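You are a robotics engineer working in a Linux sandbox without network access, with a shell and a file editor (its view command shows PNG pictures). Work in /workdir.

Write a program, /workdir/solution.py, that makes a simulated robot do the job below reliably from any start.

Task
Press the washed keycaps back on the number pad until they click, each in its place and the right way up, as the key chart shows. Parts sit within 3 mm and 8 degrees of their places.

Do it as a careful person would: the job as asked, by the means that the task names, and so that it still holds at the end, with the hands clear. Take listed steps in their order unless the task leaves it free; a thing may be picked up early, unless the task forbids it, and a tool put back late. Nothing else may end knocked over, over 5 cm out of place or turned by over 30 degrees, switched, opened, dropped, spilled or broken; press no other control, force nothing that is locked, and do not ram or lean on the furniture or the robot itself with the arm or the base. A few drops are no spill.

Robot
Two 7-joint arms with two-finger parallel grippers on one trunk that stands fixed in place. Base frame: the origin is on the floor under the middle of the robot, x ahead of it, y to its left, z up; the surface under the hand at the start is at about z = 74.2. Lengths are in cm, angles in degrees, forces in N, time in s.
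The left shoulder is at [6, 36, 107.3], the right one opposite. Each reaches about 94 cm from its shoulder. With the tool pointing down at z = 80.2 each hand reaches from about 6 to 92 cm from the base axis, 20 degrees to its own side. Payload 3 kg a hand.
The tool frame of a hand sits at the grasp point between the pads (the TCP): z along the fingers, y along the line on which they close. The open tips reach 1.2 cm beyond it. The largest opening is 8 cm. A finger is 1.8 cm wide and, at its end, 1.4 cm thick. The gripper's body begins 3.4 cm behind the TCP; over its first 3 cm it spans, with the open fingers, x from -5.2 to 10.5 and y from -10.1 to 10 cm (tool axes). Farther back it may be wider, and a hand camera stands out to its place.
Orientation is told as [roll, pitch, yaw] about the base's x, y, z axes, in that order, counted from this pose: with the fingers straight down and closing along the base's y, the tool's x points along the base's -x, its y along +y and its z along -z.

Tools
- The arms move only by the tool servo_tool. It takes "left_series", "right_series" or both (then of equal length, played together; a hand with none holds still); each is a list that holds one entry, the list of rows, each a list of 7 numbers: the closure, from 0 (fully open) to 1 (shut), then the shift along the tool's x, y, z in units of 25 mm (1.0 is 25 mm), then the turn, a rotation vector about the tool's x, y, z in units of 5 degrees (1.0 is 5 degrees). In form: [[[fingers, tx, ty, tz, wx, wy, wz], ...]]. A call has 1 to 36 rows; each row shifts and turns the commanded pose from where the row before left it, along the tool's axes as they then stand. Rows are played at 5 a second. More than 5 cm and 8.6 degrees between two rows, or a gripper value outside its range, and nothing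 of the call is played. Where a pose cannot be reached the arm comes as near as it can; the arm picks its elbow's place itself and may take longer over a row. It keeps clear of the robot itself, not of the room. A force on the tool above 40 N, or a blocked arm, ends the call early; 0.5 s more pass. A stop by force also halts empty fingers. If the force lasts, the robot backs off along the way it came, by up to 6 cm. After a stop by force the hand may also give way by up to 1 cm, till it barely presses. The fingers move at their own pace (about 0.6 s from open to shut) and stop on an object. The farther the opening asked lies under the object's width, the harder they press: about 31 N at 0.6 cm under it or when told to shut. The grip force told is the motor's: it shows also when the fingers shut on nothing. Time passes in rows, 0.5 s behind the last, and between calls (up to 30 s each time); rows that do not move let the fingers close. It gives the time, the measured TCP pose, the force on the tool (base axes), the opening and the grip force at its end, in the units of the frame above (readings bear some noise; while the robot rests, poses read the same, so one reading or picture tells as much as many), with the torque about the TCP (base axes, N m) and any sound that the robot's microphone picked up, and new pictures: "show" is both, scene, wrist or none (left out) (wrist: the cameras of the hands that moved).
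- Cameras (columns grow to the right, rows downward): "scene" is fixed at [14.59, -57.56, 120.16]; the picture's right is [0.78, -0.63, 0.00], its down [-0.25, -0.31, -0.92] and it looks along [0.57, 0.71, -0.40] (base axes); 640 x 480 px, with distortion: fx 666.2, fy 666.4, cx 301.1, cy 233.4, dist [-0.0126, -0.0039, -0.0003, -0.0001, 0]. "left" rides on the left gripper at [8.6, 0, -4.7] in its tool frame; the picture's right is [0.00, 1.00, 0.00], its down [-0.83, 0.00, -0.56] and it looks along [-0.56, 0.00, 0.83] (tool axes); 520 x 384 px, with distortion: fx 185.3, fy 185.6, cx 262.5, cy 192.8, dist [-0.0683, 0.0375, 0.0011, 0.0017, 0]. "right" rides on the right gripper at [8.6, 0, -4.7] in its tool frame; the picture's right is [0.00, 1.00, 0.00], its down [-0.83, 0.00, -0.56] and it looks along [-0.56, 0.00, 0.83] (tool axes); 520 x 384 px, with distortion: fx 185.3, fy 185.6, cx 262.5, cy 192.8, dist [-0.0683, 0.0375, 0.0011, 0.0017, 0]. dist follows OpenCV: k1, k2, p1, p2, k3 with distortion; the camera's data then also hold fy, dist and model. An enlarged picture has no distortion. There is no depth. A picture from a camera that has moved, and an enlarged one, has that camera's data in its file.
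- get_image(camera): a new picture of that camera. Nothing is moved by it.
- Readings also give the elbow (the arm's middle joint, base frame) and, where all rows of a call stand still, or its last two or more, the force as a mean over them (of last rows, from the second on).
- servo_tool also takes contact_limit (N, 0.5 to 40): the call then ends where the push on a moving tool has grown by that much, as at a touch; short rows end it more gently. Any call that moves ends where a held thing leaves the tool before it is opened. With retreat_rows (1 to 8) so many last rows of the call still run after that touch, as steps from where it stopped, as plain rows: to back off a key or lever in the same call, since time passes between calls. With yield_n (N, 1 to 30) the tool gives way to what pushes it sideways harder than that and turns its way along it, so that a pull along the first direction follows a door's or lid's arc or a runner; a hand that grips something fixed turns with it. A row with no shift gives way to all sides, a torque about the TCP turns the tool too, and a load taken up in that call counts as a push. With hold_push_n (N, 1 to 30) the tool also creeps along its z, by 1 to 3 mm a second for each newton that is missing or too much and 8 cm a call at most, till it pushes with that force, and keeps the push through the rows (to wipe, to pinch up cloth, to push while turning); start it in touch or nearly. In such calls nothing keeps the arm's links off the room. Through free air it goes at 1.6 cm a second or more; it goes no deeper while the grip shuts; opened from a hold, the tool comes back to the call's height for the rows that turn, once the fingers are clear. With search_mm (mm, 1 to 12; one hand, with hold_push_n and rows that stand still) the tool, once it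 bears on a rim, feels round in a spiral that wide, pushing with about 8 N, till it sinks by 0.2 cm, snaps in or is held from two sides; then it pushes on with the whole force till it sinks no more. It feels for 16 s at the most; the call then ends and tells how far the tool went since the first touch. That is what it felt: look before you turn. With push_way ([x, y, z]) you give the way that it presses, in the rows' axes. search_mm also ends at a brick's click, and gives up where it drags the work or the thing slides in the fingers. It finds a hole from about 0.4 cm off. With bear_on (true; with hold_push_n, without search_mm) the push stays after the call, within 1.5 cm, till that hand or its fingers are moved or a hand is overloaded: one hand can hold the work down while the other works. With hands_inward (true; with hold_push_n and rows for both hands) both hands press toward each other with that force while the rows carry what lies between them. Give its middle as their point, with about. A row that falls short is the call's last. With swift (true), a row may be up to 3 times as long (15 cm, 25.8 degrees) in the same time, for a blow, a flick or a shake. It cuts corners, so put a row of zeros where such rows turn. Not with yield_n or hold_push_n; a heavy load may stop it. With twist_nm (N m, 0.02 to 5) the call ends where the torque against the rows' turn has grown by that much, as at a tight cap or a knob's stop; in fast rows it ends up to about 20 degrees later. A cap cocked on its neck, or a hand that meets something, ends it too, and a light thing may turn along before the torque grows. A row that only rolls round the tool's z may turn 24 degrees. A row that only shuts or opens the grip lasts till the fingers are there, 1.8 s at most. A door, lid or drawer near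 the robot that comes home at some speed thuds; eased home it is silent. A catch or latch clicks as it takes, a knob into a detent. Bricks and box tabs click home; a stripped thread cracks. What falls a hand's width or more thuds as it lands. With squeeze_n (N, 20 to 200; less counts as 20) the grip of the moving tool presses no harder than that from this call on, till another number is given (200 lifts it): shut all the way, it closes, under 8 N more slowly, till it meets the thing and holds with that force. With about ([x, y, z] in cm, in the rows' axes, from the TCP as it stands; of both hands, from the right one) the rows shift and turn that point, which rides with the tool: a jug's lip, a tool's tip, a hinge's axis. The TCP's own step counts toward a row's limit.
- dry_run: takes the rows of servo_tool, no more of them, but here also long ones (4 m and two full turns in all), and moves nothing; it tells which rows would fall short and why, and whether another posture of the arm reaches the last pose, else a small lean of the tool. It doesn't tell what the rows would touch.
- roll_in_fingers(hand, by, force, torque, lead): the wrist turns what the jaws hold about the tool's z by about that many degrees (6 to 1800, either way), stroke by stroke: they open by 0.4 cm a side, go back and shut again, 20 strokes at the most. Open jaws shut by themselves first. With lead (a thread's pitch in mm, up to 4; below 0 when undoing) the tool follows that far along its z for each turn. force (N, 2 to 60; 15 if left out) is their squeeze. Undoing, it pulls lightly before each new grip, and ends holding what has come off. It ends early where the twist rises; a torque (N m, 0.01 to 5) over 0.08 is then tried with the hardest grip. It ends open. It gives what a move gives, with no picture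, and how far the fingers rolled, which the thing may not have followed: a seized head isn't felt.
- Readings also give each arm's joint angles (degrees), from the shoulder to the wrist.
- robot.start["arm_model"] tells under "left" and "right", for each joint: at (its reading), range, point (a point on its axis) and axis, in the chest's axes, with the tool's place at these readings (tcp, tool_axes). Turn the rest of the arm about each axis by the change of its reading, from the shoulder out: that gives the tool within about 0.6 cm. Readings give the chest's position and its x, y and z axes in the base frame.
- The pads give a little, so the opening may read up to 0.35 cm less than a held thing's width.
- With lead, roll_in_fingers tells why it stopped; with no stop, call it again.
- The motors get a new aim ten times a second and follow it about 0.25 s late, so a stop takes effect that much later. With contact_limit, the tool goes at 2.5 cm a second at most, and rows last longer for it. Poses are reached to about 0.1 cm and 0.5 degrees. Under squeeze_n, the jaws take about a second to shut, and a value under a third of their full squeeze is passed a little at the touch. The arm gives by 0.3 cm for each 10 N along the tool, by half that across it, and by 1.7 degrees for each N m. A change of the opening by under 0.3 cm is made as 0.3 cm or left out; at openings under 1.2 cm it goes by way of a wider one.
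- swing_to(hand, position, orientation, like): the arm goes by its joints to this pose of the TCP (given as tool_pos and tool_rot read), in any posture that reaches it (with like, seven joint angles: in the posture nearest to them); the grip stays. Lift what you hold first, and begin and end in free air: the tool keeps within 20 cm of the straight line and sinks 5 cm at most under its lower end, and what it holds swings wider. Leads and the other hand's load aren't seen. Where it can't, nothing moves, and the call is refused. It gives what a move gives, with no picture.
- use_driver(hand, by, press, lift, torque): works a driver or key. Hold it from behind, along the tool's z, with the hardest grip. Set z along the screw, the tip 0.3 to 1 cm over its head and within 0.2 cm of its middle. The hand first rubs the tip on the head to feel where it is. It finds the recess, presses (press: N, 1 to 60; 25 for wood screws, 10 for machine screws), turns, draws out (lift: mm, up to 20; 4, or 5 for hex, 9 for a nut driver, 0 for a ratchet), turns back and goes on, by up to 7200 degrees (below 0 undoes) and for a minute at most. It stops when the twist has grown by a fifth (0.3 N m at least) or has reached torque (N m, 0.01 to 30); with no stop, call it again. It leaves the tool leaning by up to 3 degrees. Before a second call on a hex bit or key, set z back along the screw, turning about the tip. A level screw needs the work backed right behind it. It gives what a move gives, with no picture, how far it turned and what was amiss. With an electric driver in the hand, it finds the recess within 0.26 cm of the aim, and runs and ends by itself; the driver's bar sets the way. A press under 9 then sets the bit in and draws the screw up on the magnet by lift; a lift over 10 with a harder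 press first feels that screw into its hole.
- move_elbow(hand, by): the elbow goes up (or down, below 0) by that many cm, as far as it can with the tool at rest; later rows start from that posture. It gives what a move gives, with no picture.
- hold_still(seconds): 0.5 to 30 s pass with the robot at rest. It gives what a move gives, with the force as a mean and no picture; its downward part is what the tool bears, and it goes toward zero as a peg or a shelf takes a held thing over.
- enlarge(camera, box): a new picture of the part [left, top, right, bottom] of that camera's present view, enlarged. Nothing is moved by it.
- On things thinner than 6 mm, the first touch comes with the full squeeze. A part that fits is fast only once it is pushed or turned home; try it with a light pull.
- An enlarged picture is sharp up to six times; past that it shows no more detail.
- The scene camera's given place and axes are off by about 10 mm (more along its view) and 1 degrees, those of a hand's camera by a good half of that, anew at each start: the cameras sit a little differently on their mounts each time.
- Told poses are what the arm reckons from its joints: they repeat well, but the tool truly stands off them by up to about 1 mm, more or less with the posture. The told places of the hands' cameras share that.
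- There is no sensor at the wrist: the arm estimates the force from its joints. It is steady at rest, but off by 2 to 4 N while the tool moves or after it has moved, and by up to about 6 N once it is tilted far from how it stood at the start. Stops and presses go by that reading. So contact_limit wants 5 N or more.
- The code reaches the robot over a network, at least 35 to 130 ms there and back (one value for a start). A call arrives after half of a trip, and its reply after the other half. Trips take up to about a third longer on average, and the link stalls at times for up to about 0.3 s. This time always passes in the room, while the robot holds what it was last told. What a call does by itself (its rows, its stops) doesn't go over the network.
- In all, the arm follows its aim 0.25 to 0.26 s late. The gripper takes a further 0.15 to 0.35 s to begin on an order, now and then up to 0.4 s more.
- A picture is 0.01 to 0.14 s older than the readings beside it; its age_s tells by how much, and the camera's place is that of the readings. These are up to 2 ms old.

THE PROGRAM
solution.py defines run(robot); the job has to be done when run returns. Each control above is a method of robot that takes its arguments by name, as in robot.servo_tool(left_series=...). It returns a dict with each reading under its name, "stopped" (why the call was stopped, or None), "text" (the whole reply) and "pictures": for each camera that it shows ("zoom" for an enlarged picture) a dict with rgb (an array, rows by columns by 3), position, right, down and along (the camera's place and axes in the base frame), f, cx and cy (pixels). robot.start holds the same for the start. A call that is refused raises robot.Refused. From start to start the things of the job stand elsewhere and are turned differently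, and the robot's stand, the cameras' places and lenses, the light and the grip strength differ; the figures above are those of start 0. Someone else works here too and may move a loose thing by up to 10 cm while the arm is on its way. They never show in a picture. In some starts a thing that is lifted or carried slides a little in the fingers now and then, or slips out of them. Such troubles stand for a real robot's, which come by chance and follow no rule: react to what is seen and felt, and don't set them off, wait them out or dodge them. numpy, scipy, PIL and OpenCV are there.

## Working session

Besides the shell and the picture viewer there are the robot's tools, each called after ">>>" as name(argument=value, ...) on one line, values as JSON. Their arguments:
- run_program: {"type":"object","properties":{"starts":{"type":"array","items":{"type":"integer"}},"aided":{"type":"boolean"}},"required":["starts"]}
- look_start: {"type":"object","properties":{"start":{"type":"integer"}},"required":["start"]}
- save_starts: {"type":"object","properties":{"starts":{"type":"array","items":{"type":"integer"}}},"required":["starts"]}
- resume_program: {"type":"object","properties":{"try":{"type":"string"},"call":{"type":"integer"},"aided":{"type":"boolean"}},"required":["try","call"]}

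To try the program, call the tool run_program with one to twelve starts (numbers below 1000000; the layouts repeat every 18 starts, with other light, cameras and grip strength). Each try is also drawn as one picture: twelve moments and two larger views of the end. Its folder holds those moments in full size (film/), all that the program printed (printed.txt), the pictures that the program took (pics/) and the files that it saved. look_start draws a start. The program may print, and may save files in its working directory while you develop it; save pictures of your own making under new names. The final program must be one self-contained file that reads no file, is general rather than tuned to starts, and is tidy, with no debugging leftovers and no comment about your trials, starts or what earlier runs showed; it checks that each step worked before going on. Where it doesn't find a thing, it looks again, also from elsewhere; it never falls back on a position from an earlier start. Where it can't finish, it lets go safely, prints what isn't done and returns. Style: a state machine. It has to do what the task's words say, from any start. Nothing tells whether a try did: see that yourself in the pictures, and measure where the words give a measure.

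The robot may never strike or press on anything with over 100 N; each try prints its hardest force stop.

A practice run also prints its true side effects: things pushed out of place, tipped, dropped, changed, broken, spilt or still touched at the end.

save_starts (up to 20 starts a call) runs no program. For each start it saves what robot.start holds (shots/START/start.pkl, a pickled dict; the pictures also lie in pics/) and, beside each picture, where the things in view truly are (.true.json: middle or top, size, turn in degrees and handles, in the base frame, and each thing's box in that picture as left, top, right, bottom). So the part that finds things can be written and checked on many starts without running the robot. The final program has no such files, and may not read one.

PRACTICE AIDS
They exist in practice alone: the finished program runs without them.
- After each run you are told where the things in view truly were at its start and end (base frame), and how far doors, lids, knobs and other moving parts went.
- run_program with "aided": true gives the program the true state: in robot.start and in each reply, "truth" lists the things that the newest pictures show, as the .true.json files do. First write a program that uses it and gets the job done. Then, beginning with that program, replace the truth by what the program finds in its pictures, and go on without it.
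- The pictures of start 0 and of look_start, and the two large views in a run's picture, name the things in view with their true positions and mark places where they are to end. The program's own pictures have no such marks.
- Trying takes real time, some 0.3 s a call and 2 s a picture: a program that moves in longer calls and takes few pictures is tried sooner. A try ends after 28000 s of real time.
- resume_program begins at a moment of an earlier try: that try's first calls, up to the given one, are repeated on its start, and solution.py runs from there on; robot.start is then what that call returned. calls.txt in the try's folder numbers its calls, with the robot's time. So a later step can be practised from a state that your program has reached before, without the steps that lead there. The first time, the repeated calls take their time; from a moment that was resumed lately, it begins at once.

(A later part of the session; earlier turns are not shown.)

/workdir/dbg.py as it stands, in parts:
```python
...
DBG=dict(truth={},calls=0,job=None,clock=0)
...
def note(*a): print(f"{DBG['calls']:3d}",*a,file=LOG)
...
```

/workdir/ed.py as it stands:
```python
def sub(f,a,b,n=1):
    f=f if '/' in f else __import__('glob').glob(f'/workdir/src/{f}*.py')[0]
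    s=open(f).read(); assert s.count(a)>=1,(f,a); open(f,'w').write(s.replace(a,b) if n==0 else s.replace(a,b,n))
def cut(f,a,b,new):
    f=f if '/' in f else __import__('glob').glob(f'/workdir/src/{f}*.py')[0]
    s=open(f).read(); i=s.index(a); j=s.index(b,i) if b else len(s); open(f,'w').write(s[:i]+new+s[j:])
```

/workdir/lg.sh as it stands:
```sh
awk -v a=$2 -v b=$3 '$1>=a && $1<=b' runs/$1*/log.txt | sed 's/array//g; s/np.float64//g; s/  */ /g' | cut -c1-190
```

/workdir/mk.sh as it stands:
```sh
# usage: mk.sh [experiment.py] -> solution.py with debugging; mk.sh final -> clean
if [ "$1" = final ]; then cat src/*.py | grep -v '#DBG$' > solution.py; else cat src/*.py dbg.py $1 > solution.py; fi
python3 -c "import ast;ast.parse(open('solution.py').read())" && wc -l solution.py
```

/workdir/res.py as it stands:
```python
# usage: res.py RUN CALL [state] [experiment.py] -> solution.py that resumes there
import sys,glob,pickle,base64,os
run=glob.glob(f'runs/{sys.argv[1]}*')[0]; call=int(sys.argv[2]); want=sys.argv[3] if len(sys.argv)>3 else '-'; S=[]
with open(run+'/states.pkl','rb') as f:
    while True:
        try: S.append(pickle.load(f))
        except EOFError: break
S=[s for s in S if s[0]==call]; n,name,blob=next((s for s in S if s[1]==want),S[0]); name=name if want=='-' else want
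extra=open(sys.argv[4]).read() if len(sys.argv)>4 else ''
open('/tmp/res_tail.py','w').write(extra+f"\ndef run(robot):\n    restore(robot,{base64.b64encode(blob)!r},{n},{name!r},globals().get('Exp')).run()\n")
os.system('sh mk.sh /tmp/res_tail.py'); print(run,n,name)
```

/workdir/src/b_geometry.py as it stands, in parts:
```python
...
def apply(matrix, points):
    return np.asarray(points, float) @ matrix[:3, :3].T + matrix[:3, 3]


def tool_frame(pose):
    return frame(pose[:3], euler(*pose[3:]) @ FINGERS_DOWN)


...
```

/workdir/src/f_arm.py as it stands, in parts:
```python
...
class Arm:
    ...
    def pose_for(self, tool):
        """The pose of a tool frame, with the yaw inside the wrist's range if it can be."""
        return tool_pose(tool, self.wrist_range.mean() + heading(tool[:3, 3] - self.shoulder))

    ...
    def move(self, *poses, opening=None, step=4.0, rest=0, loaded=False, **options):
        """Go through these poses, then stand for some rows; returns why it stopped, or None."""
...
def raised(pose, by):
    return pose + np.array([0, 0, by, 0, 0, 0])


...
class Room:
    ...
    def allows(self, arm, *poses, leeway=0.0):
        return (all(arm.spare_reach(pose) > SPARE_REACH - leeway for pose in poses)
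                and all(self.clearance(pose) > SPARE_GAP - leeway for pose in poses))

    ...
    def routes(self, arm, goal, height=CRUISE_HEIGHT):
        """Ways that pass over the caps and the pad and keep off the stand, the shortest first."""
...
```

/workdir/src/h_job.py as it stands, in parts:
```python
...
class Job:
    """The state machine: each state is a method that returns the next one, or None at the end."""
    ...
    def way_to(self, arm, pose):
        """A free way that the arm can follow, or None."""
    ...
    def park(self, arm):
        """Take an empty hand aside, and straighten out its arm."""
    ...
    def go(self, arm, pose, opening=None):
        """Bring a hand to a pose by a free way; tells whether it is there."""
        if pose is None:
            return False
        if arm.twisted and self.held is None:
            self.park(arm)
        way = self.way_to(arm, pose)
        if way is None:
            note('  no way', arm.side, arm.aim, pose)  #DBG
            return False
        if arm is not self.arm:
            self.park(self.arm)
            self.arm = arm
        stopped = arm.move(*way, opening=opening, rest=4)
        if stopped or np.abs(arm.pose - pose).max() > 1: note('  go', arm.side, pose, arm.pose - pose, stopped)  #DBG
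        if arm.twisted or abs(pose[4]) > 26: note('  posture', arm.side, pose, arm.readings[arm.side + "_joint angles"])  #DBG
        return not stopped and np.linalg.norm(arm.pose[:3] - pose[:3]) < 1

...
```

```bash
cd /workdir && sh lg.sh 032 372 2000 | grep -vE "push|pad |hold|> " | cut -c1-170
```

```text
372 == one make_plan right [ -0.52 0.3 1.68 0. 40. 150. ] [ 67.85 14.95]
377 posture right [ 88.02 -4.74 80.44 0. 40. 209.32] [3.5, 78.8, 29.8, 52.0, -41.5, 16.7, -172.7]
378 read one [88.54 -4.44 73.97] ('err', ([ 0.01, -0.06, -0.18]), (0.3), 0, 0)
378 both 1 [ 0. 0. 0.] [88.61 -4.55 74.02] 0.0
381 down None [-0. -0.01 0.08 0.1 -0.1 0.27]
383 grip 1.71 1.71 None
386 posture right [ 67.24 14.95 77.77 -0. 39.88 179.99] [41.6, 60.6, -0.9, 74.7, -64.0, 27.4, -84.2]
387 set [ 67.24 14.95 75.97 -0. 39.88 179.99] None [ 0.04 -0.01 -0.03 -0.1 0.02 0.21] tilt 0
390 read one [ 67.85 14.95 74.14] ('err', ([-20.56, 19.34, -0.1 ]), (-62.5), 1, 0)
390 == one make_plan left [ 0. 0. 1.38 0. 0. 0. ] None
395 read one [ 68.03 14.84 74.1 ] ('err', ([-20.65, 19.4 , -0.11]), (-62.5), 1, 0)
398 read one [ 67.95 14.89 74.09] ('err', ([-20.71, 19.44, -0.04]), (-62.5), 0, 0)
398 both 2 [ 0.07 -0.03 -0.07] [ 67.96 14.92 74.08] 0.0
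401 down None [ 0.02 0.08 0.02 -0.1 0.2 -0.09]
403 grip 1.74 1.74 None
409 MISS 0.8 [ 0.05 0. 0.05 0.3 0.02 0.37]
411 MISS 0.8 [ 0.01 -0. 0.06 0.28 0.01 -0.11]
414 LIE 1.0 [-0.01 -0. -0.03 0.04 -0.05 -0.09]
421 CASE right 83.0 -8 ('right', ([ 88.14, -48.07, 75.71, -0. , -15. , 5.95]))
426 descent True
429 short left [6.0, 13.4, -20.8, 125.0, 7.0, 42.5, -19.4] [ 69.58 17.79 88.21 0. 0. -15.96] row 9 (row 9: the arm would meet the other arm; short by 1.8 cm and 1.0 degre
430 short left [6.0, 13.4, -20.8, 125.0, 7.0, 42.5, -19.4] [ 69.58 17.79 88.21 0. 0. -15.96] row 10, 11, 12 (row 10: the arm would meet the other arm; short by 2.7 cm and
431 short left [6.0, 13.4, -20.8, 125.0, 7.0, 42.5, -19.4] [ 69.58 17.79 88.21 0. 0. -15.96] row 10, 11, 12 (row 10: the arm would meet the other arm; short by 2.7 cm and
432 short left [6.0, 13.4, -20.8, 125.0, 7.0, 42.5, -19.4] [ 69.58 17.79 88.21 0. 0. -15.96] row 12, 13, 14 (row 12: the arm would meet the other arm; short by 3.5 cm and
433 short left [6.0, 13.4, -20.8, 125.0, 7.0, 42.5, -19.4] [ 69.58 17.79 88.21 0. 0. -15.96] row 12, 13, 14 (row 12: the arm would meet the other arm; short by 3.5 cm and
434 short left [6.0, 13.4, -20.8, 125.0, 7.0, 42.5, -19.4] [ 69.58 17.79 88.21 0. 0. -15.96] row 12, 13, 14 (row 12: the arm would meet the other arm; short by 3.5 cm and
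435 short left [6.0, 13.4, -20.8, 125.0, 7.0, 42.5, -19.4] [ 69.58 17.79 88.21 0. 0. -15.96] row 15, 16, 17 (row 15: the arm would meet the other arm; short by 3.3 cm and
436 short left [6.0, 13.4, -20.8, 125.0, 7.0, 42.5, -19.4] [ 69.58 17.79 88.21 0. 0. -15.96] row 15, 16, 17 (row 15: the arm would meet the other arm; short by 3.3 cm and
437 short left [6.0, 13.4, -20.8, 125.0, 7.0, 42.5, -19.4] [ 69.58 17.79 88.21 0. 0. -15.96] row 15, 16, 17 (row 15: the arm would meet the other arm; short by 3.3 cm and
438 short left [6.0, 13.4, -20.8, 125.0, 7.0, 42.5, -19.4] [ 69.58 17.79 88.21 0. 0. -15.96] row 18, 19, 20 (row 18: the arm would meet the other arm; short by 3.2 cm and
439 short left [6.0, 13.4, -20.8, 125.0, 7.0, 42.5, -19.4] [ 69.58 17.79 88.21 0. 0. -15.96] row 18, 19, 20 (row 18: the arm would meet the other arm; short by 3.2 cm and
439 no way left [ 60. 50. 93. 0. 0. 0.] [ 69.58 17.79 88.21 0. 0. -15.96]
441 CASE right 87.8 14 ('right', ([ 91.14, -14.35, 75.8 , 0. , 45. , 172.62]))
443 posture right [ 91.14 -14.35 80.6 0. 45. 172.62] [15.9, 74.8, -4.8, 50.4, -44.3, 17.3, -117.7]
444 descent True
447 posture right [ 77.85 2.95 80.6 0. 45. -90.01] [23.7, 66.8, -2.8, 58.5, 59.5, 52.4, 75.3]
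451 CASE right 87.1 -10 ('right', ([ 91.82, -50.96, 75.82, 0. , 40. , 138.67]))
455 posture right [ 91.82 -50.96 80.62 0. 40. 138.67] [-2.7, 72.9, -11.7, 52.5, -30.4, 25.3, -117.1]
456 descent True
458 posture right [ 67.85 14.95 80.62 0. 40. 189.99] [49.4, 57.6, -14.4, 80.3, -46.6, 13.5, -101.8]
459 short left [5.0, 13.5, -19.9, 124.4, 6.8, 43.4, -19.3] [ 69.55 14.54 88.21 0. 0. -18.64] row 10 (row 10: the arm would meet the other arm; short by 0.8 cm and 0.0 deg
460 short left [5.0, 13.5, -19.9, 124.4, 6.8, 43.4, -19.3] [ 69.55 14.54 88.21 0. 0. -18.64] row 9, 10, 11, 12, 13 (row 9: the arm would meet the other arm; short by 3.7 
461 short left [5.0, 13.5, -19.9, 124.4, 6.8, 43.4, -19.3] [ 69.55 14.54 88.21 0. 0. -18.64] row 9, 10, 11, 12, 13 (row 9: the arm would meet the other arm; short by 3.7 
462 short left [5.0, 13.5, -19.9, 124.4, 6.8, 43.4, -19.3] [ 69.55 14.54 88.21 0. 0. -18.64] row 9, 10, 11, 12, 13, 14 (row 9: the arm would meet the other arm; short by 
463 short left [5.0, 13.5, -19.9, 124.4, 6.8, 43.4, -19.3] [ 69.55 14.54 88.21 0. 0. -18.64] row 9, 10, 11, 12, 13, 14 (row 9: the arm would meet the other arm; short by 
464 short left [5.0, 13.5, -19.9, 124.4, 6.8, 43.4, -19.3] [ 69.55 14.54 88.21 0. 0. -18.64] row 9, 10, 11, 12, 13, 14 (row 9: the arm would meet the other arm; short by 
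465 short left [5.0, 13.5, -19.9, 124.4, 6.8, 43.4, -19.3] [ 69.55 14.54 88.21 0. 0. -18.64] row 12, 13, 14, 15, 16, 17, 18 (row 12: the arm would meet the other arm; sho
466 short left [5.0, 13.5, -19.9, 124.4, 6.8, 43.4, -19.3] [ 69.55 14.54 88.21 0. 0. -18.64] row 12, 13, 14, 15, 16, 17, 18 (row 12: the arm would meet the other arm; sho
467 short left [5.0, 13.5, -19.9, 124.4, 6.8, 43.4, -19.3] [ 69.55 14.54 88.21 0. 0. -18.64] row 12, 13, 14, 15, 16, 17, 18 (row 12: the arm would meet the other arm; sho
468 short left [5.0, 13.5, -19.9, 124.4, 6.8, 43.4, -19.3] [ 69.55 14.54 88.21 0. 0. -18.64] row 15, 16, 17, 18, 19, 20, 21 (row 15: the arm would meet the other arm; sho
469 short left [5.0, 13.5, -19.9, 124.4, 6.8, 43.4, -19.3] [ 69.55 14.54 88.21 0. 0. -18.64] row 15, 16, 17, 18, 19, 20, 21 (row 15: the arm would meet the other arm; sho
469 no way left [ 60. 50. 93. 0. 0. 0.] [ 69.55 14.54 88.21 0. 0. -18.64]
471 CASE right 86.5 -3 ('right', ([ 92.36, -40.49, 75.82, 0. , 40. , 140.74]))
473 posture right [ 92.36 -40.49 80.62 0. 40. 140.74] [9.0, 73.2, -19.2, 53.6, -21.5, 27.1, -115.8]
474 descent True
476 posture right [ 67.85 14.95 80.62 0. 40. 189.99] [54.1, 58.8, -20.2, 81.4, -37.3, 11.2, -106.6]
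480 CASE left 84.2 9 ('left', ([ 89.16, 48.97, 75.79, 0. , 25. , 224.74]))
483 descent True
488 CASE left 85.9 -15 ('left', ([ 89.08, 14.34, 75.79, 0. , 25. , 168.12]))
491 descent True
495 CASE right 86.1 16 ('right', ([ 88.8 , -12.23, 75.82, 0. , 35. , 157.84]))
499 posture right [ 88.8 -12.23 80.62 0. 35. 157.84] [26.9, 74.7, -17.4, 48.7, -14.9, 33.6, -121.5]
500 descent True
503 posture right [ 77.85 2.95 80.62 0. 35. -90.01] [33.7, 68.8, -19.5, 55.1, 62.5, 57.0, 82.2]
507 CASE right 82.0 19 ('right', ([ 83.61, -9.49, 75.66, 0. , -10. , 9.13]))
512 descent True
515 short left [7.4, 13.6, -22.2, 124.7, 7.4, 42.6, -19.8] [ 69.5 8.67 88.21 0. 0. -23.27] row 8, 9, 10, 11 (row 8: the arm would meet the other arm; short by 2.9 cm and 
516 short left [7.4, 13.6, -22.2, 124.7, 7.4, 42.6, -19.8] [ 69.5 8.67 88.21 0. 0. -23.27] row 10, 11, 12, 13, 14 (row 10: the arm would meet the other arm; short by 3.6 
517 short left [7.4, 13.6, -22.2, 124.7, 7.4, 42.6, -19.8] [ 69.5 8.67 88.21 0. 0. -23.27] row 10, 11, 12, 13, 14 (row 10: the arm would meet the other arm; short by 3.6 
518 short left [7.4, 13.6, -22.2, 124.7, 7.4, 42.6, -19.8] [ 69.5 8.67 88.21 0. 0. -23.27] row 12, 13, 14, 15, 16 (row 12: the arm would meet the other arm; short by 2.9 
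519 short left [7.4, 13.6, -22.2, 124.7, 7.4, 42.6, -19.8] [ 69.5 8.67 88.21 0. 0. -23.27] row 12, 13, 14, 15, 16 (row 12: the arm would meet the other arm; short by 2.9 
520 short left [7.4, 13.6, -22.2, 124.7, 7.4, 42.6, -19.8] [ 69.5 8.67 88.21 0. 0. -23.27] row 12, 13, 14, 15, 16 (row 12: the arm would meet the other arm; short by 2.9 
521 short left [7.4, 13.6, -22.2, 124.7, 7.4, 42.6, -19.8] [ 69.5 8.67 88.21 0. 0. -23.27] row 15, 16, 17, 18, 19 (row 15: the arm would meet the other arm; short by 3.3 
522 short left [7.4, 13.6, -22.2, 124.7, 7.4, 42.6, -19.8] [ 69.5 8.67 88.21 0. 0. -23.27] row 15, 16, 17, 18, 19 (row 15: the arm would meet the other arm; short by 3.3 
523 short left [7.4, 13.6, -22.2, 124.7, 7.4, 42.6, -19.8] [ 69.5 8.67 88.21 0. 0. -23.27] row 15, 16, 17, 18, 19 (row 15: the arm would meet the other arm; short by 3.3 
524 short left [7.4, 13.6, -22.2, 124.7, 7.4, 42.6, -19.8] [ 69.5 8.67 88.21 0. 0. -23.27] row 18, 19, 20, 21, 22 (row 18: the arm would meet the other arm; short by 2.8 
525 short left [7.4, 13.6, -22.2, 124.7, 7.4, 42.6, -19.8] [ 69.5 8.67 88.21 0. 0. -23.27] row 18, 19, 20, 21, 22 (row 18: the arm would meet the other arm; short by 2.8 
525 no way left [ 60. 50. 93. 0. 0. 0.] [ 69.5 8.67 88.21 0. 0. -23.27]
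527 CASE left 85.5 -4 ('left', ([ 91.3 , 30.76, 75.8 , 0. , 45. , 130.98]))
531 posture left [ 91.3 30.76 80.6 0. 45. 130.98] [4.1, 71.9, -8.2, 51.3, 66.1, 42.0, 88.1]
532 descent True
534 posture left [ 67.85 16.95 80.6 0. 45. 79.99] [10.0, 43.4, -2.8, 98.5, 59.3, 58.6, 46.2]
536 CASE left 87.2 -21 ('left', ([ 86.63, 4.29, 75.81, 0. , 30. , 156.17]))
538 posture left [ 86.63 4.29 80.61 0. 30. -203.83] [7.6, 74.8, 24.8, 51.9, -35.9, 28.6, -167.7]
539 descent True
542 posture left [ 78.06 23.51 80.61 0. 30. 69.99] [6.9, 59.1, -5.4, 66.6, 35.9, 68.2, 56.1]
544 CASE left 81.4 -3 ('left', ([ 87.29, 31.11, 75.66, 0. , -10. , 324.1 ]))
547 descent True
551 CASE right 82.7 -8 ('right', ([ 87.94, -47.4 , 75.71, 0. , -15. , 325.64]))
556 descent True
562 CASE right 81.7 13 ('right', ([ 85.52, -17.33, 75.66, 0. , -10. , 17.53]))
567 descent True
570 short left [4.6, 13.2, -19.3, 124.7, 6.1, 43.2, -18.8] [ 69.55 14.95 88.21 0. 0. -18.31] row 8, 9, 10 (row 8: the arm would meet the other arm; short by 1.2 cm and 1.
571 short left [4.6, 13.2, -19.3, 124.7, 6.1, 43.2, -18.8] [ 69.55 14.95 88.21 0. 0. -18.31] row 10, 11, 12, 13 (row 10: the arm would meet the other arm; short by 2.6 cm
572 short left [4.6, 13.2, -19.3, 124.7, 6.1, 43.2, -18.8] [ 69.55 14.95 88.21 0. 0. -18.31] row 10, 11, 12, 13 (row 10: the arm would meet the other arm; short by 2.6 cm
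573 short left [4.6, 13.2, -19.3, 124.7, 6.1, 43.2, -18.8] [ 69.55 14.95 88.21 0. 0. -18.31] row 11, 12, 13, 14 (row 11: the arm would meet the other arm; short by 2.2 cm
574 short left [4.6, 13.2, -19.3, 124.7, 6.1, 43.2, -18.8] [ 69.55 14.95 88.21 0. 0. -18.31] row 11, 12, 13, 14 (row 11: the arm would meet the other arm; short by 2.2 cm
575 short left [4.6, 13.2, -19.3, 124.7, 6.1, 43.2, -18.8] [ 69.55 14.95 88.21 0. 0. -18.31] row 11, 12, 13, 14 (row 11: the arm would meet the other arm; short by 2.2 cm
576 short left [4.6, 13.2, -19.3, 124.7, 6.1, 43.2, -18.8] [ 69.55 14.95 88.21 0. 0. -18.31] row 15, 16, 17, 18 (row 15: the arm would meet the other arm; short by 2.6 cm
577 short left [4.6, 13.2, -19.3, 124.7, 6.1, 43.2, -18.8] [ 69.55 14.95 88.21 0. 0. -18.31] row 15, 16, 17, 18 (row 15: the arm would meet the other arm; short by 2.6 cm
578 short left [4.6, 13.2, -19.3, 124.7, 6.1, 43.2, -18.8] [ 69.55 14.95 88.21 0. 0. -18.31] row 15, 16, 17, 18 (row 15: the arm would meet the other arm; short by 2.6 cm
579 short left [4.6, 13.2, -19.3, 124.7, 6.1, 43.2, -18.8] [ 69.55 14.95 88.21 0. 0. -18.31] row 18, 19, 20, 21 (row 18: the arm would meet the other arm; short by 2.1 cm
580 short left [4.6, 13.2, -19.3, 124.7, 6.1, 43.2, -18.8] [ 69.55 14.95 88.21 0. 0. -18.31] row 18, 19, 20, 21 (row 18: the arm would meet the other arm; short by 2.1 cm
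580 no way left [ 60. 50. 93. 0. 0. 0.] [ 69.55 14.95 88.21 0. 0. -18.31]
582 CASE right 88.1 5 ('right', ([ 93.78, -28.93, 75.82, 0. , 40. , 187.98]))
584 posture right [ 93.78 -28.93 80.62 0. 40. 187.98] [-0.9, 74.9, 8.8, 53.4, -11.1, 12.2, -179.7]
585 descent True
587 posture right [ 67.85 14.95 80.62 0. 40. 149.99] [71.2, 75.1, -45.0, 61.3, 4.5, 47.3, -95.5]
588 short left [4.6, 13.2, -19.3, 124.7, 6.1, 43.2, -18.8] [ 69.53 11.77 88.21 0. 0. -20.86] row 5, 6, 7, 8, 9, 10 (row 5: the arm would meet the other arm; short by 3.0 
589 short left [4.6, 13.2, -19.3, 124.7, 6.1, 43.2, -18.8] [ 69.53 11.77 88.21 0. 0. -20.86] row 6, 7, 8, 9, 10, 11, 12 (row 6: the arm would meet the other arm; short by
590 short left [4.6, 13.2, -19.3, 124.7, 6.1, 43.2, -18.8] [ 69.53 11.77 88.21 0. 0. -20.86] row 6, 7, 8, 9, 10, 11, 12 (row 6: the arm would meet the other arm; short by
591 short left [4.6, 13.2, -19.3, 124.7, 6.1, 43.2, -18.8] [ 69.53 11.77 88.21 0. 0. -20.86] row 6, 7, 8, 9, 10, 11, 12, 13, 14, 15 (row 6: the arm would meet the other a
592 short left [4.6, 13.2, -19.3, 124.7, 6.1, 43.2, -18.8] [ 69.53 11.77 88.21 0. 0. -20.86] row 6, 7, 8, 9, 10, 11, 12, 13, 14, 15 (row 6: the arm would meet the other a
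593 short left [4.6, 13.2, -19.3, 124.7, 6.1, 43.2, -18.8] [ 69.53 11.77 88.21 0. 0. -20.86] row 6, 7, 8, 9, 10, 11, 12, 13, 14, 15 (row 6: the arm would meet the other a
594 short left [4.6, 13.2, -19.3, 124.7, 6.1, 43.2, -18.8] [ 69.53 11.77 88.21 0. 0. -20.86] row 9, 10, 11, 12, 13, 14, 15, 16, 17, 18 (row 9: the arm would meet the othe
595 short left [4.6, 13.2, -19.3, 124.7, 6.1, 43.2, -18.8] [ 69.53 11.77 88.21 0. 0. -20.86] row 9, 10, 11, 12, 13, 14, 15, 16, 17, 18 (row 9: the arm would meet the othe
596 short left [4.6, 13.2, -19.3, 124.7, 6.1, 43.2, -18.8] [ 69.53 11.77 88.21 0. 0. -20.86] row 9, 10, 11, 12, 13, 14, 15, 16, 17, 18 (row 9: the arm would meet the othe
597 short left [4.6, 13.2, -19.3, 124.7, 6.1, 43.2, -18.8] [ 69.53 11.77 88.21 0. 0. -20.86] row 13, 14, 15, 16, 17, 18, 19, 20, 21 (row 13: the arm would meet the other 
598 short left [4.6, 13.2, -19.3, 124.7, 6.1, 43.2, -18.8] [ 69.53 11.77 88.21 0. 0. -20.86] row 13, 14, 15, 16, 17, 18, 19, 20, 21 (row 13: the arm would meet the other 
598 no way left [ 60. 50. 93. 0. 0. 0.] [ 69.53 11.77 88.21 0. 0. -20.86]
600 CASE right 84.5 20 ('right', ([ 85.2 , -6.69, 75.75, -0. , -20. , 359.07]))
603 descent True
606 short left [4.6, 13.2, -19.3, 124.7, 6.1, 43.2, -18.8] [ 69.51 10.37 88.21 0. 0. -21.96] row 10, 11 (row 10: the arm would meet the other arm; short by 2.8 cm and 2.0
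607 short left [4.6, 13.2, -19.3, 124.7, 6.1, 43.2, -18.8] [ 69.51 10.37 88.21 0. 0. -21.96] row 12, 13, 14 (row 12: the arm would meet the other arm; short by 0.7 cm and
608 short left [4.6, 13.2, -19.3, 124.7, 6.1, 43.2, -18.8] [ 69.51 10.37 88.21 0. 0. -21.96] row 12, 13, 14 (row 12: the arm would meet the other arm; short by 0.7 cm and
609 short left [4.6, 13.2, -19.3, 124.7, 6.1, 43.2, -18.8] [ 69.51 10.37 88.21 0. 0. -21.96] row 14, 15 (row 14: the arm would meet the other arm; short by 3.0 cm and 0.0
610 short left [4.6, 13.2, -19.3, 124.7, 6.1, 43.2, -18.8] [ 69.51 10.37 88.21 0. 0. -21.96] row 14, 15 (row 14: the arm would meet the other arm; short by 3.0 cm and 0.0
611 short left [4.6, 13.2, -19.3, 124.7, 6.1, 43.2, -18.8] [ 69.51 10.37 88.21 0. 0. -21.96] row 14, 15 (row 14: the arm would meet the other arm; short by 3.0 cm and 0.0
612 short left [4.6, 13.2, -19.3, 124.7, 6.1, 43.2, -18.8] [ 69.51 10.37 88.21 0. 0. -21.96] row 17, 18 (row 17: the arm would meet the other arm; short by 2.2 cm and 0.0
613 short left [4.6, 13.2, -19.3, 124.7, 6.1, 43.2, -18.8] [ 69.51 10.37 88.21 0. 0. -21.96] row 17, 18 (row 17: the arm would meet the other arm; short by 2.2 cm and 0.0
614 short left [4.6, 13.2, -19.3, 124.7, 6.1, 43.2, -18.8] [ 69.51 10.37 88.21 0. 0. -21.96] row 17, 18 (row 17: the arm would meet the other arm; short by 2.2 cm and 0.0
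615 short left [4.6, 13.2, -19.3, 124.7, 6.1, 43.2, -18.8] [ 69.51 10.37 88.21 0. 0. -21.96] row 20, 21 (row 20: the arm would meet the other arm; short by 2.5 cm and 0.0
616 short left [4.6, 13.2, -19.3, 124.7, 6.1, 43.2, -18.8] [ 69.51 10.37 88.21 0. 0. -21.96] row 20, 21 (row 20: the arm would meet the other arm; short by 2.5 cm and 0.0
616 no way left [ 60. 50. 93. 0. 0. 0.] [ 69.51 10.37 88.21 0. 0. -21.96]
618 CASE right 86.9 7 ('right', ([ 92.32, -26.03, 75.81, 0. , 30. , 174.41]))
620 posture right [ 92.32 -26.03 80.61 0. 30. 174.41] [17.8, 74.5, -19.8, 50.8, 17.2, 28.0, -170.6]
621 descent True
624 posture right [ 77.85 2.95 80.61 0. 30. -90.01] [43.8, 74.7, -41.4, 52.9, 78.0, 64.4, 84.0]
628 untwist right [-12.5, 12.6, -2.1, 124.8, 1.0, 42.6, -15.0]
629 CASE right 81.9 19 ('right', ([ 83.33, -9.13, 75.71, 0. , -15. , 333.87]))
634 descent True
638 CASE right 81.1 25 ('right', ([ 79.78, -2.31, 75.66, 0. , -10. , 353.23]))
641 descent True
647 CASE right 88.0 -8 ('right', ([ 93.04, -48.82, 75.82, 0. , 40. , 173.52]))
651 posture right [ 93.04 -48.82 80.62 0. 40. 173.52] [-22.9, 77.8, 24.5, 51.2, -44.2, 16.5, -160.5]
652 descent True
655 posture right [ 77.85 2.95 80.62 0. 40. -90.01] [15.5, 66.9, 13.2, 59.4, 35.8, 45.9, 85.7]
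659 CASE left 88.0 7 ('left', ([ 93.24, 47.26, 75.8 , -0. , 45. , 212.87]))
661 posture left [ 93.24 47.26 80.6 -0. 45. -147.13] [-2.9, 75.3, -9.0, 49.6, -39.9, 19.8, -115.6]
662 descent True
665 posture left [ 67.85 14.95 80.6 0. 45. 89.99] [9.3, 41.2, 1.7, 103.1, 65.0, 48.6, 49.4]
667 CASE left 85.2 0 ('left', ([ 91.22, 35.47, 75.79, 0. , 25. , 177. ]))
670 descent True
675 CASE left 85.4 -12 ('left', ([ 89.48, 18.01, 75.81, 0. , 30. , 201.5 ]))
677 posture left [ 89.48 18.01 80.61 0. 30. -158.5 ] [10.3, 71.2, 6.8, 51.2, -37.9, 37.6, -121.1]
678 descent True
681 posture left [77.85 2.95 80.61 -0. 30. 89.99] [22.0, 61.2, -2.6, 65.7, 41.2, 49.4, 84.6]
683 CASE left 84.1 -23 ('left', ([ 83.07, 3.85, 75.71, -0. , 15. , 145.54]))
686 descent True
690 CASE left 83.8 -12 ('left', ([ 87.91, 18.43, 75.79, 0. , 25. , 213.81]))
693 descent True
698 CASE left 81.3 -23 ('left', ([ 80.91, 4.34, 75.66, 0. , 10. , 149.54]))
701 descent True
706 CASE left 83.7 7 ('left', ([ 89.14, 45.99, 75.79, 0. , 25. , 234.94]))
709 descent True
714 CASE right 87.5 -8 ('right', ([ 92.71, -47.6 , 75.78, 0. , 50. , 137.08]))
718 posture right [ 92.71 -47.6 80.58 0. 50. 137.08] [-3.1, 74.8, -6.0, 48.8, -58.5, 28.5, -93.3]
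719 descent True
722 posture right [ 77.85 2.95 80.58 0. 50. -90.01] [10.4, 68.4, 19.5, 60.7, 43.9, 45.9, 75.5]
726 CASE right 83.3 1 ('right', ([ 89.31, -34.85, 75.75, -0. , -20. , 40.72]))
731 descent True
734 short left [10.0, 13.7, -24.9, 124.9, 8.4, 42.8, -20.5] [ 69.54 12.81 88.21 0. 0. -20.03] row 10 (row 10: the arm would meet the other arm; short by 1.6 cm and 1.0 de
735 short left [10.0, 13.7, -24.9, 124.9, 8.4, 42.8, -20.5] [ 69.54 12.81 88.21 0. 0. -20.03] row 13 (row 13: the arm would meet the other arm; short by 2.4 cm and 0.0 de
736 short left [10.0, 13.7, -24.9, 124.9, 8.4, 42.8, -20.5] [ 69.54 12.81 88.21 0. 0. -20.03] row 13 (row 13: the arm would meet the other arm; short by 2.4 cm and 0.0 de
737 short left [10.0, 13.7, -24.9, 124.9, 8.4, 42.8, -20.5] [ 69.54 12.81 88.21 0. 0. -20.03] row 15 (row 15: the arm would meet the other arm; short by 2.6 cm and 0.0 de
738 short left [10.0, 13.7, -24.9, 124.9, 8.4, 42.8, -20.5] [ 69.54 12.81 88.21 0. 0. -20.03] row 15 (row 15: the arm would meet the other arm; short by 2.6 cm and 0.0 de
739 short left [10.0, 13.7, -24.9, 124.9, 8.4, 42.8, -20.5] [ 69.54 12.81 88.21 0. 0. -20.03] row 15 (row 15: the arm would meet the other arm; short by 2.6 cm and 0.0 de
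740 short left [10.0, 13.7, -24.9, 124.9, 8.4, 42.8, -20.5] [ 69.54 12.81 88.21 0. 0. -20.03] row 18 (row 18: the arm would meet the other arm; short by 2.4 cm and 0.0 de
741 short left [10.0, 13.7, -24.9, 124.9, 8.4, 42.8, -20.5] [ 69.54 12.81 88.21 0. 0. -20.03] row 18 (row 18: the arm would meet the other arm; short by 2.4 cm and 0.0 de
742 short left [10.0, 13.7, -24.9, 124.9, 8.4, 42.8, -20.5] [ 69.54 12.81 88.21 0. 0. -20.03] row 18 (row 18: the arm would meet the other arm; short by 2.4 cm and 0.0 de
743 short left [10.0, 13.7, -24.9, 124.9, 8.4, 42.8, -20.5] [ 69.54 12.81 88.21 0. 0. -20.03] row 21 (row 21: the arm would meet the other arm; short by 2.5 cm and 0.0 de
744 short left [10.0, 13.7, -24.9, 124.9, 8.4, 42.8, -20.5] [ 69.54 12.81 88.21 0. 0. -20.03] row 21 (row 21: the arm would meet the other arm; short by 2.5 cm and 0.0 de
744 no way left [ 60. 50. 93. 0. 0. 0.] [ 69.54 12.81 88.21 0. 0. -20.03]
746 CASE right 83.4 -3 ('right', ([ 89.28, -39.91, 75.75, 0. , -20. , 316.84]))
749 descent True
753 CASE right 86.6 24 ('right', ([ 84.86, -0.18, 75.81, 0. , 30. , 188.97]))
755 posture right [ 84.86 -0.18 80.61 0. 30. 188.97] [12.3, 75.3, 24.7, 49.3, -50.0, 34.0, -139.4]
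756 descent True
758 posture right [ 67.85 14.95 80.61 0. 30. 189.99] [25.5, 59.7, 19.9, 75.0, -61.4, 31.8, -108.6]
759 short left [10.0, 13.7, -24.9, 124.9, 8.4, 42.8, -20.5] [ 69.55 14.76 88.21 0. 0. -18.46] row 7, 8, 9, 10 (row 7: the arm would meet the other arm; short by 0.8 cm an
760 short left [10.0, 13.7, -24.9, 124.9, 8.4, 42.8, -20.5] [ 69.55 14.76 88.21 0. 0. -18.46] row 8, 9, 10, 11, 12, 13 (row 8: the arm would meet the other arm; short by 
761 short left [10.0, 13.7, -24.9, 124.9, 8.4, 42.8, -20.5] [ 69.55 14.76 88.21 0. 0. -18.46] row 8, 9, 10, 11, 12, 13 (row 8: the arm would meet the other arm; short by 
762 short left [10.0, 13.7, -24.9, 124.9, 8.4, 42.8, -20.5] [ 69.55 14.76 88.21 0. 0. -18.46] row 9, 10, 11, 12, 13, 14 (row 9: the arm would meet the other arm; short by
763 short left [10.0, 13.7, -24.9, 124.9, 8.4, 42.8, -20.5] [ 69.55 14.76 88.21 0. 0. -18.46] row 9, 10, 11, 12, 13, 14 (row 9: the arm would meet the other arm; short by
764 short left [10.0, 13.7, -24.9, 124.9, 8.4, 42.8, -20.5] [ 69.55 14.76 88.21 0. 0. -18.46] row 9, 10, 11, 12, 13, 14 (row 9: the arm would meet the other arm; short by
765 short left [10.0, 13.7, -24.9, 124.9, 8.4, 42.8, -20.5] [ 69.55 14.76 88.21 0. 0. -18.46] row 12, 13, 14, 15, 16, 17, 18 (row 12: the arm would meet the other arm; sh
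766 short left [10.0, 13.7, -24.9, 124.9, 8.4, 42.8, -20.5] [ 69.55 14.76 88.21 0. 0. -18.46] row 12, 13, 14, 15, 16, 17, 18 (row 12: the arm would meet the other arm; sh
767 short left [10.0, 13.7, -24.9, 124.9, 8.4, 42.8, -20.5] [ 69.55 14.76 88.21 0. 0. -18.46] row 12, 13, 14, 15, 16, 17, 18 (row 12: the arm would meet the other arm; sh
768 short left [10.0, 13.7, -24.9, 124.9, 8.4, 42.8, -20.5] [ 69.55 14.76 88.21 0. 0. -18.46] row 16, 17, 18, 19, 20, 21 (row 16: the arm would meet the other arm; short 
769 short left [10.0, 13.7, -24.9, 124.9, 8.4, 42.8, -20.5] [ 69.55 14.76 88.21 0. 0. -18.46] row 16, 17, 18, 19, 20, 21 (row 16: the arm would meet the other arm; short 
769 no way left [ 60. 50. 93. 0. 0. 0.] [ 69.55 14.76 88.21 0. 0. -18.46]
```

```bash
cd /workdir && python3 - <<'EOF'
from ed import *
cut('h','''        if pose is None:
            return False
        if arm.twisted and''','''        stopped = arm.move(*way, opening''','''        if pose is None:
            return False
        if arm is not self.arm:
            if not any(self.room.routes(arm, pose)):
                return False
            self.park(self.arm)
            self.arm = arm
        if arm.twisted and self.held is None:
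            self.park(arm)
        way = self.way_to(arm, pose)
        if way is None:
            note('  no way', arm.side, arm.aim, pose)  #DBG
            return False
''')
EOF
cat > x4.py <<'EOF'
# drop each cap once on the way, on the pad or beside it, then let the program recover
class Exp(Job):
    def carry(self):
        key,arm=self.plan[:2]; room=self.room; D=DBG.setdefault('dropped',[])
        if key in D or len(D)>=len(DROPS): return Job.carry(self)
        rng=np.random.default_rng(SEED+len(D)); at,pitch=DROPS[len(D)]; D.append(key)
        at=apply(arm.pad,[*at,0])
        for _ in range(50):
            pose=arm.pose_for(tool_frame(np.r_[at[:2],room.table+5.5+abs(pitch)/60,0,pitch,rng.uniform(-180,180)]))
            if room.allows(arm,pose) and self.go(arm,pose): break
        arm.move(opening=arm.opening+1,rest=4); arm.move(raised(arm.aim,1),opening=0,rest=4)
        note('!! dropped',key,at)
        return self.dropped
    def choose(self):
        if len(DBG.get('dropped',[]))>=len(DROPS) and all(k in self.room.seated for k in DBG['dropped']): return self.finish
        return Job.choose(self)
EOF
cat x4.py > /tmp/x4a.py; cat >> /tmp/x4a.py <<'EOF'
SEED=1
DROPS=[((0,.5),0),((-9,0),50),((-2.5,1),30),((-1,-10),45),((2,-1),0),((-4,-2.5),10)]
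EOF
grep -n "> choose" runs/026_start17/log.txt | head -20; python3 res.py 026_start17 165 choose /tmp/x4a.py
```

```text
25: 72 > choose None t=95
50: 95 > choose zero t=133
76:119 > choose point t=170
101:142 > choose star t=206
126:165 > choose three t=247
152:188 > choose six t=281
177:211 > choose four t=316
204:235 > choose enter t=354
230:259 > choose minus t=394
255:281 > choose slash t=424
267:296 > choose one t=454
292:319 > choose one t=492
316:341 > choose five t=527
344:365 > choose nine t=563
370:389 > choose seven t=600
395:411 > choose plus t=632
420:433 > choose two t=663
446:456 > choose eight t=695
1962 solution.py
runs/026_start17 165 choose
```

>>> resume_program(try="026_start17", call=165, aided=true)

```text
start 17: the program ran to its end; ended at 4196 s after 2017 calls; force stops 0; side effects: none; picture: runs/033_start17/film.png
truly, at the start (base frame, cm): slash keycap middle [75.0, 10.9, 74.8], turned 99.0 degrees; star keycap middle [69.8, 19.3, 74.8], turned 148.0 degrees; minus keycap middle [66.5, 13.4, 74.8], turned -113.0 degrees; seven keycap middle [55.6, -4.5, 74.8], turned 66.0 degrees; eight keycap middle [74.6, 22.4, 74.8], turned 126.0 degrees; nine keycap middle [61.0, -33.4, 74.8], turned -168.0 degrees; plus keycap middle [75.8, 16.2, 74.8], turned 68.0 degrees; four keycap middle [67.3, 23.4, 74.8], turned 61.0 degrees; five keycap middle [62.7, 11.7, 74.8], turned 101.0 degrees; six keycap middle [68.1, -18.6, 74.8], turned 161.0 degrees; one keycap middle [79.7, -6.4, 74.8], turned 127.0 degrees; two keycap middle [60.5, 23.4, 74.8], turned 107.0 degrees; three keycap middle [65.2, -23.2, 74.8], turned -81.0 degrees; enter keycap middle [75.0, -20.4, 74.8], turned 6.0 degrees; zero keycap middle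 [54.9, -10.5, 74.8], turned 34.0 degrees; point keycap middle [71.2, -12.7, 74.8], turned 76.0 degrees
truly, at the end (base frame, cm): slash keycap middle [71.7, 4.0, 76.8], turned 87.0 degrees; star keycap middle [71.7, 2.0, 76.8], turned 92.0 degrees; minus keycap middle [71.7, 0.1, 76.8], turned 90.0 degrees; seven keycap middle [69.8, 5.9, 76.8], turned 89.0 degrees; eight keycap middle [69.8, 4.0, 76.8], turned 90.0 degrees; nine keycap middle [69.8, 2.0, 76.8], turned 90.0 degrees; plus keycap middle [68.9, 0.1, 76.8], turned 89.0 degrees; four keycap middle [73.6, -12.2, 74.8], turned -35.0 degrees; five keycap middle [67.9, 4.0, 76.8], turned 89.0 degrees; six keycap middle [67.9, 2.0, 76.8], turned 90.0 degrees; one keycap middle [62.1, -3.4, 75.0], turned -103.0 degrees; two keycap middle [66.0, 4.0, 76.8], turned 85.0 degrees; three keycap middle [66.0, 2.0, 76.8], turned 90.0 degrees; enter keycap middle [71.0, -19.8, 74.8], turned -130.0 degrees; zero keycap middle [64.1, 4.9, 76.8], turned 90.0 degrees; point keycap middle [64.1, 2.0, 76.8], turned 90.0 degrees
Not pressed on: four, one, enter
```

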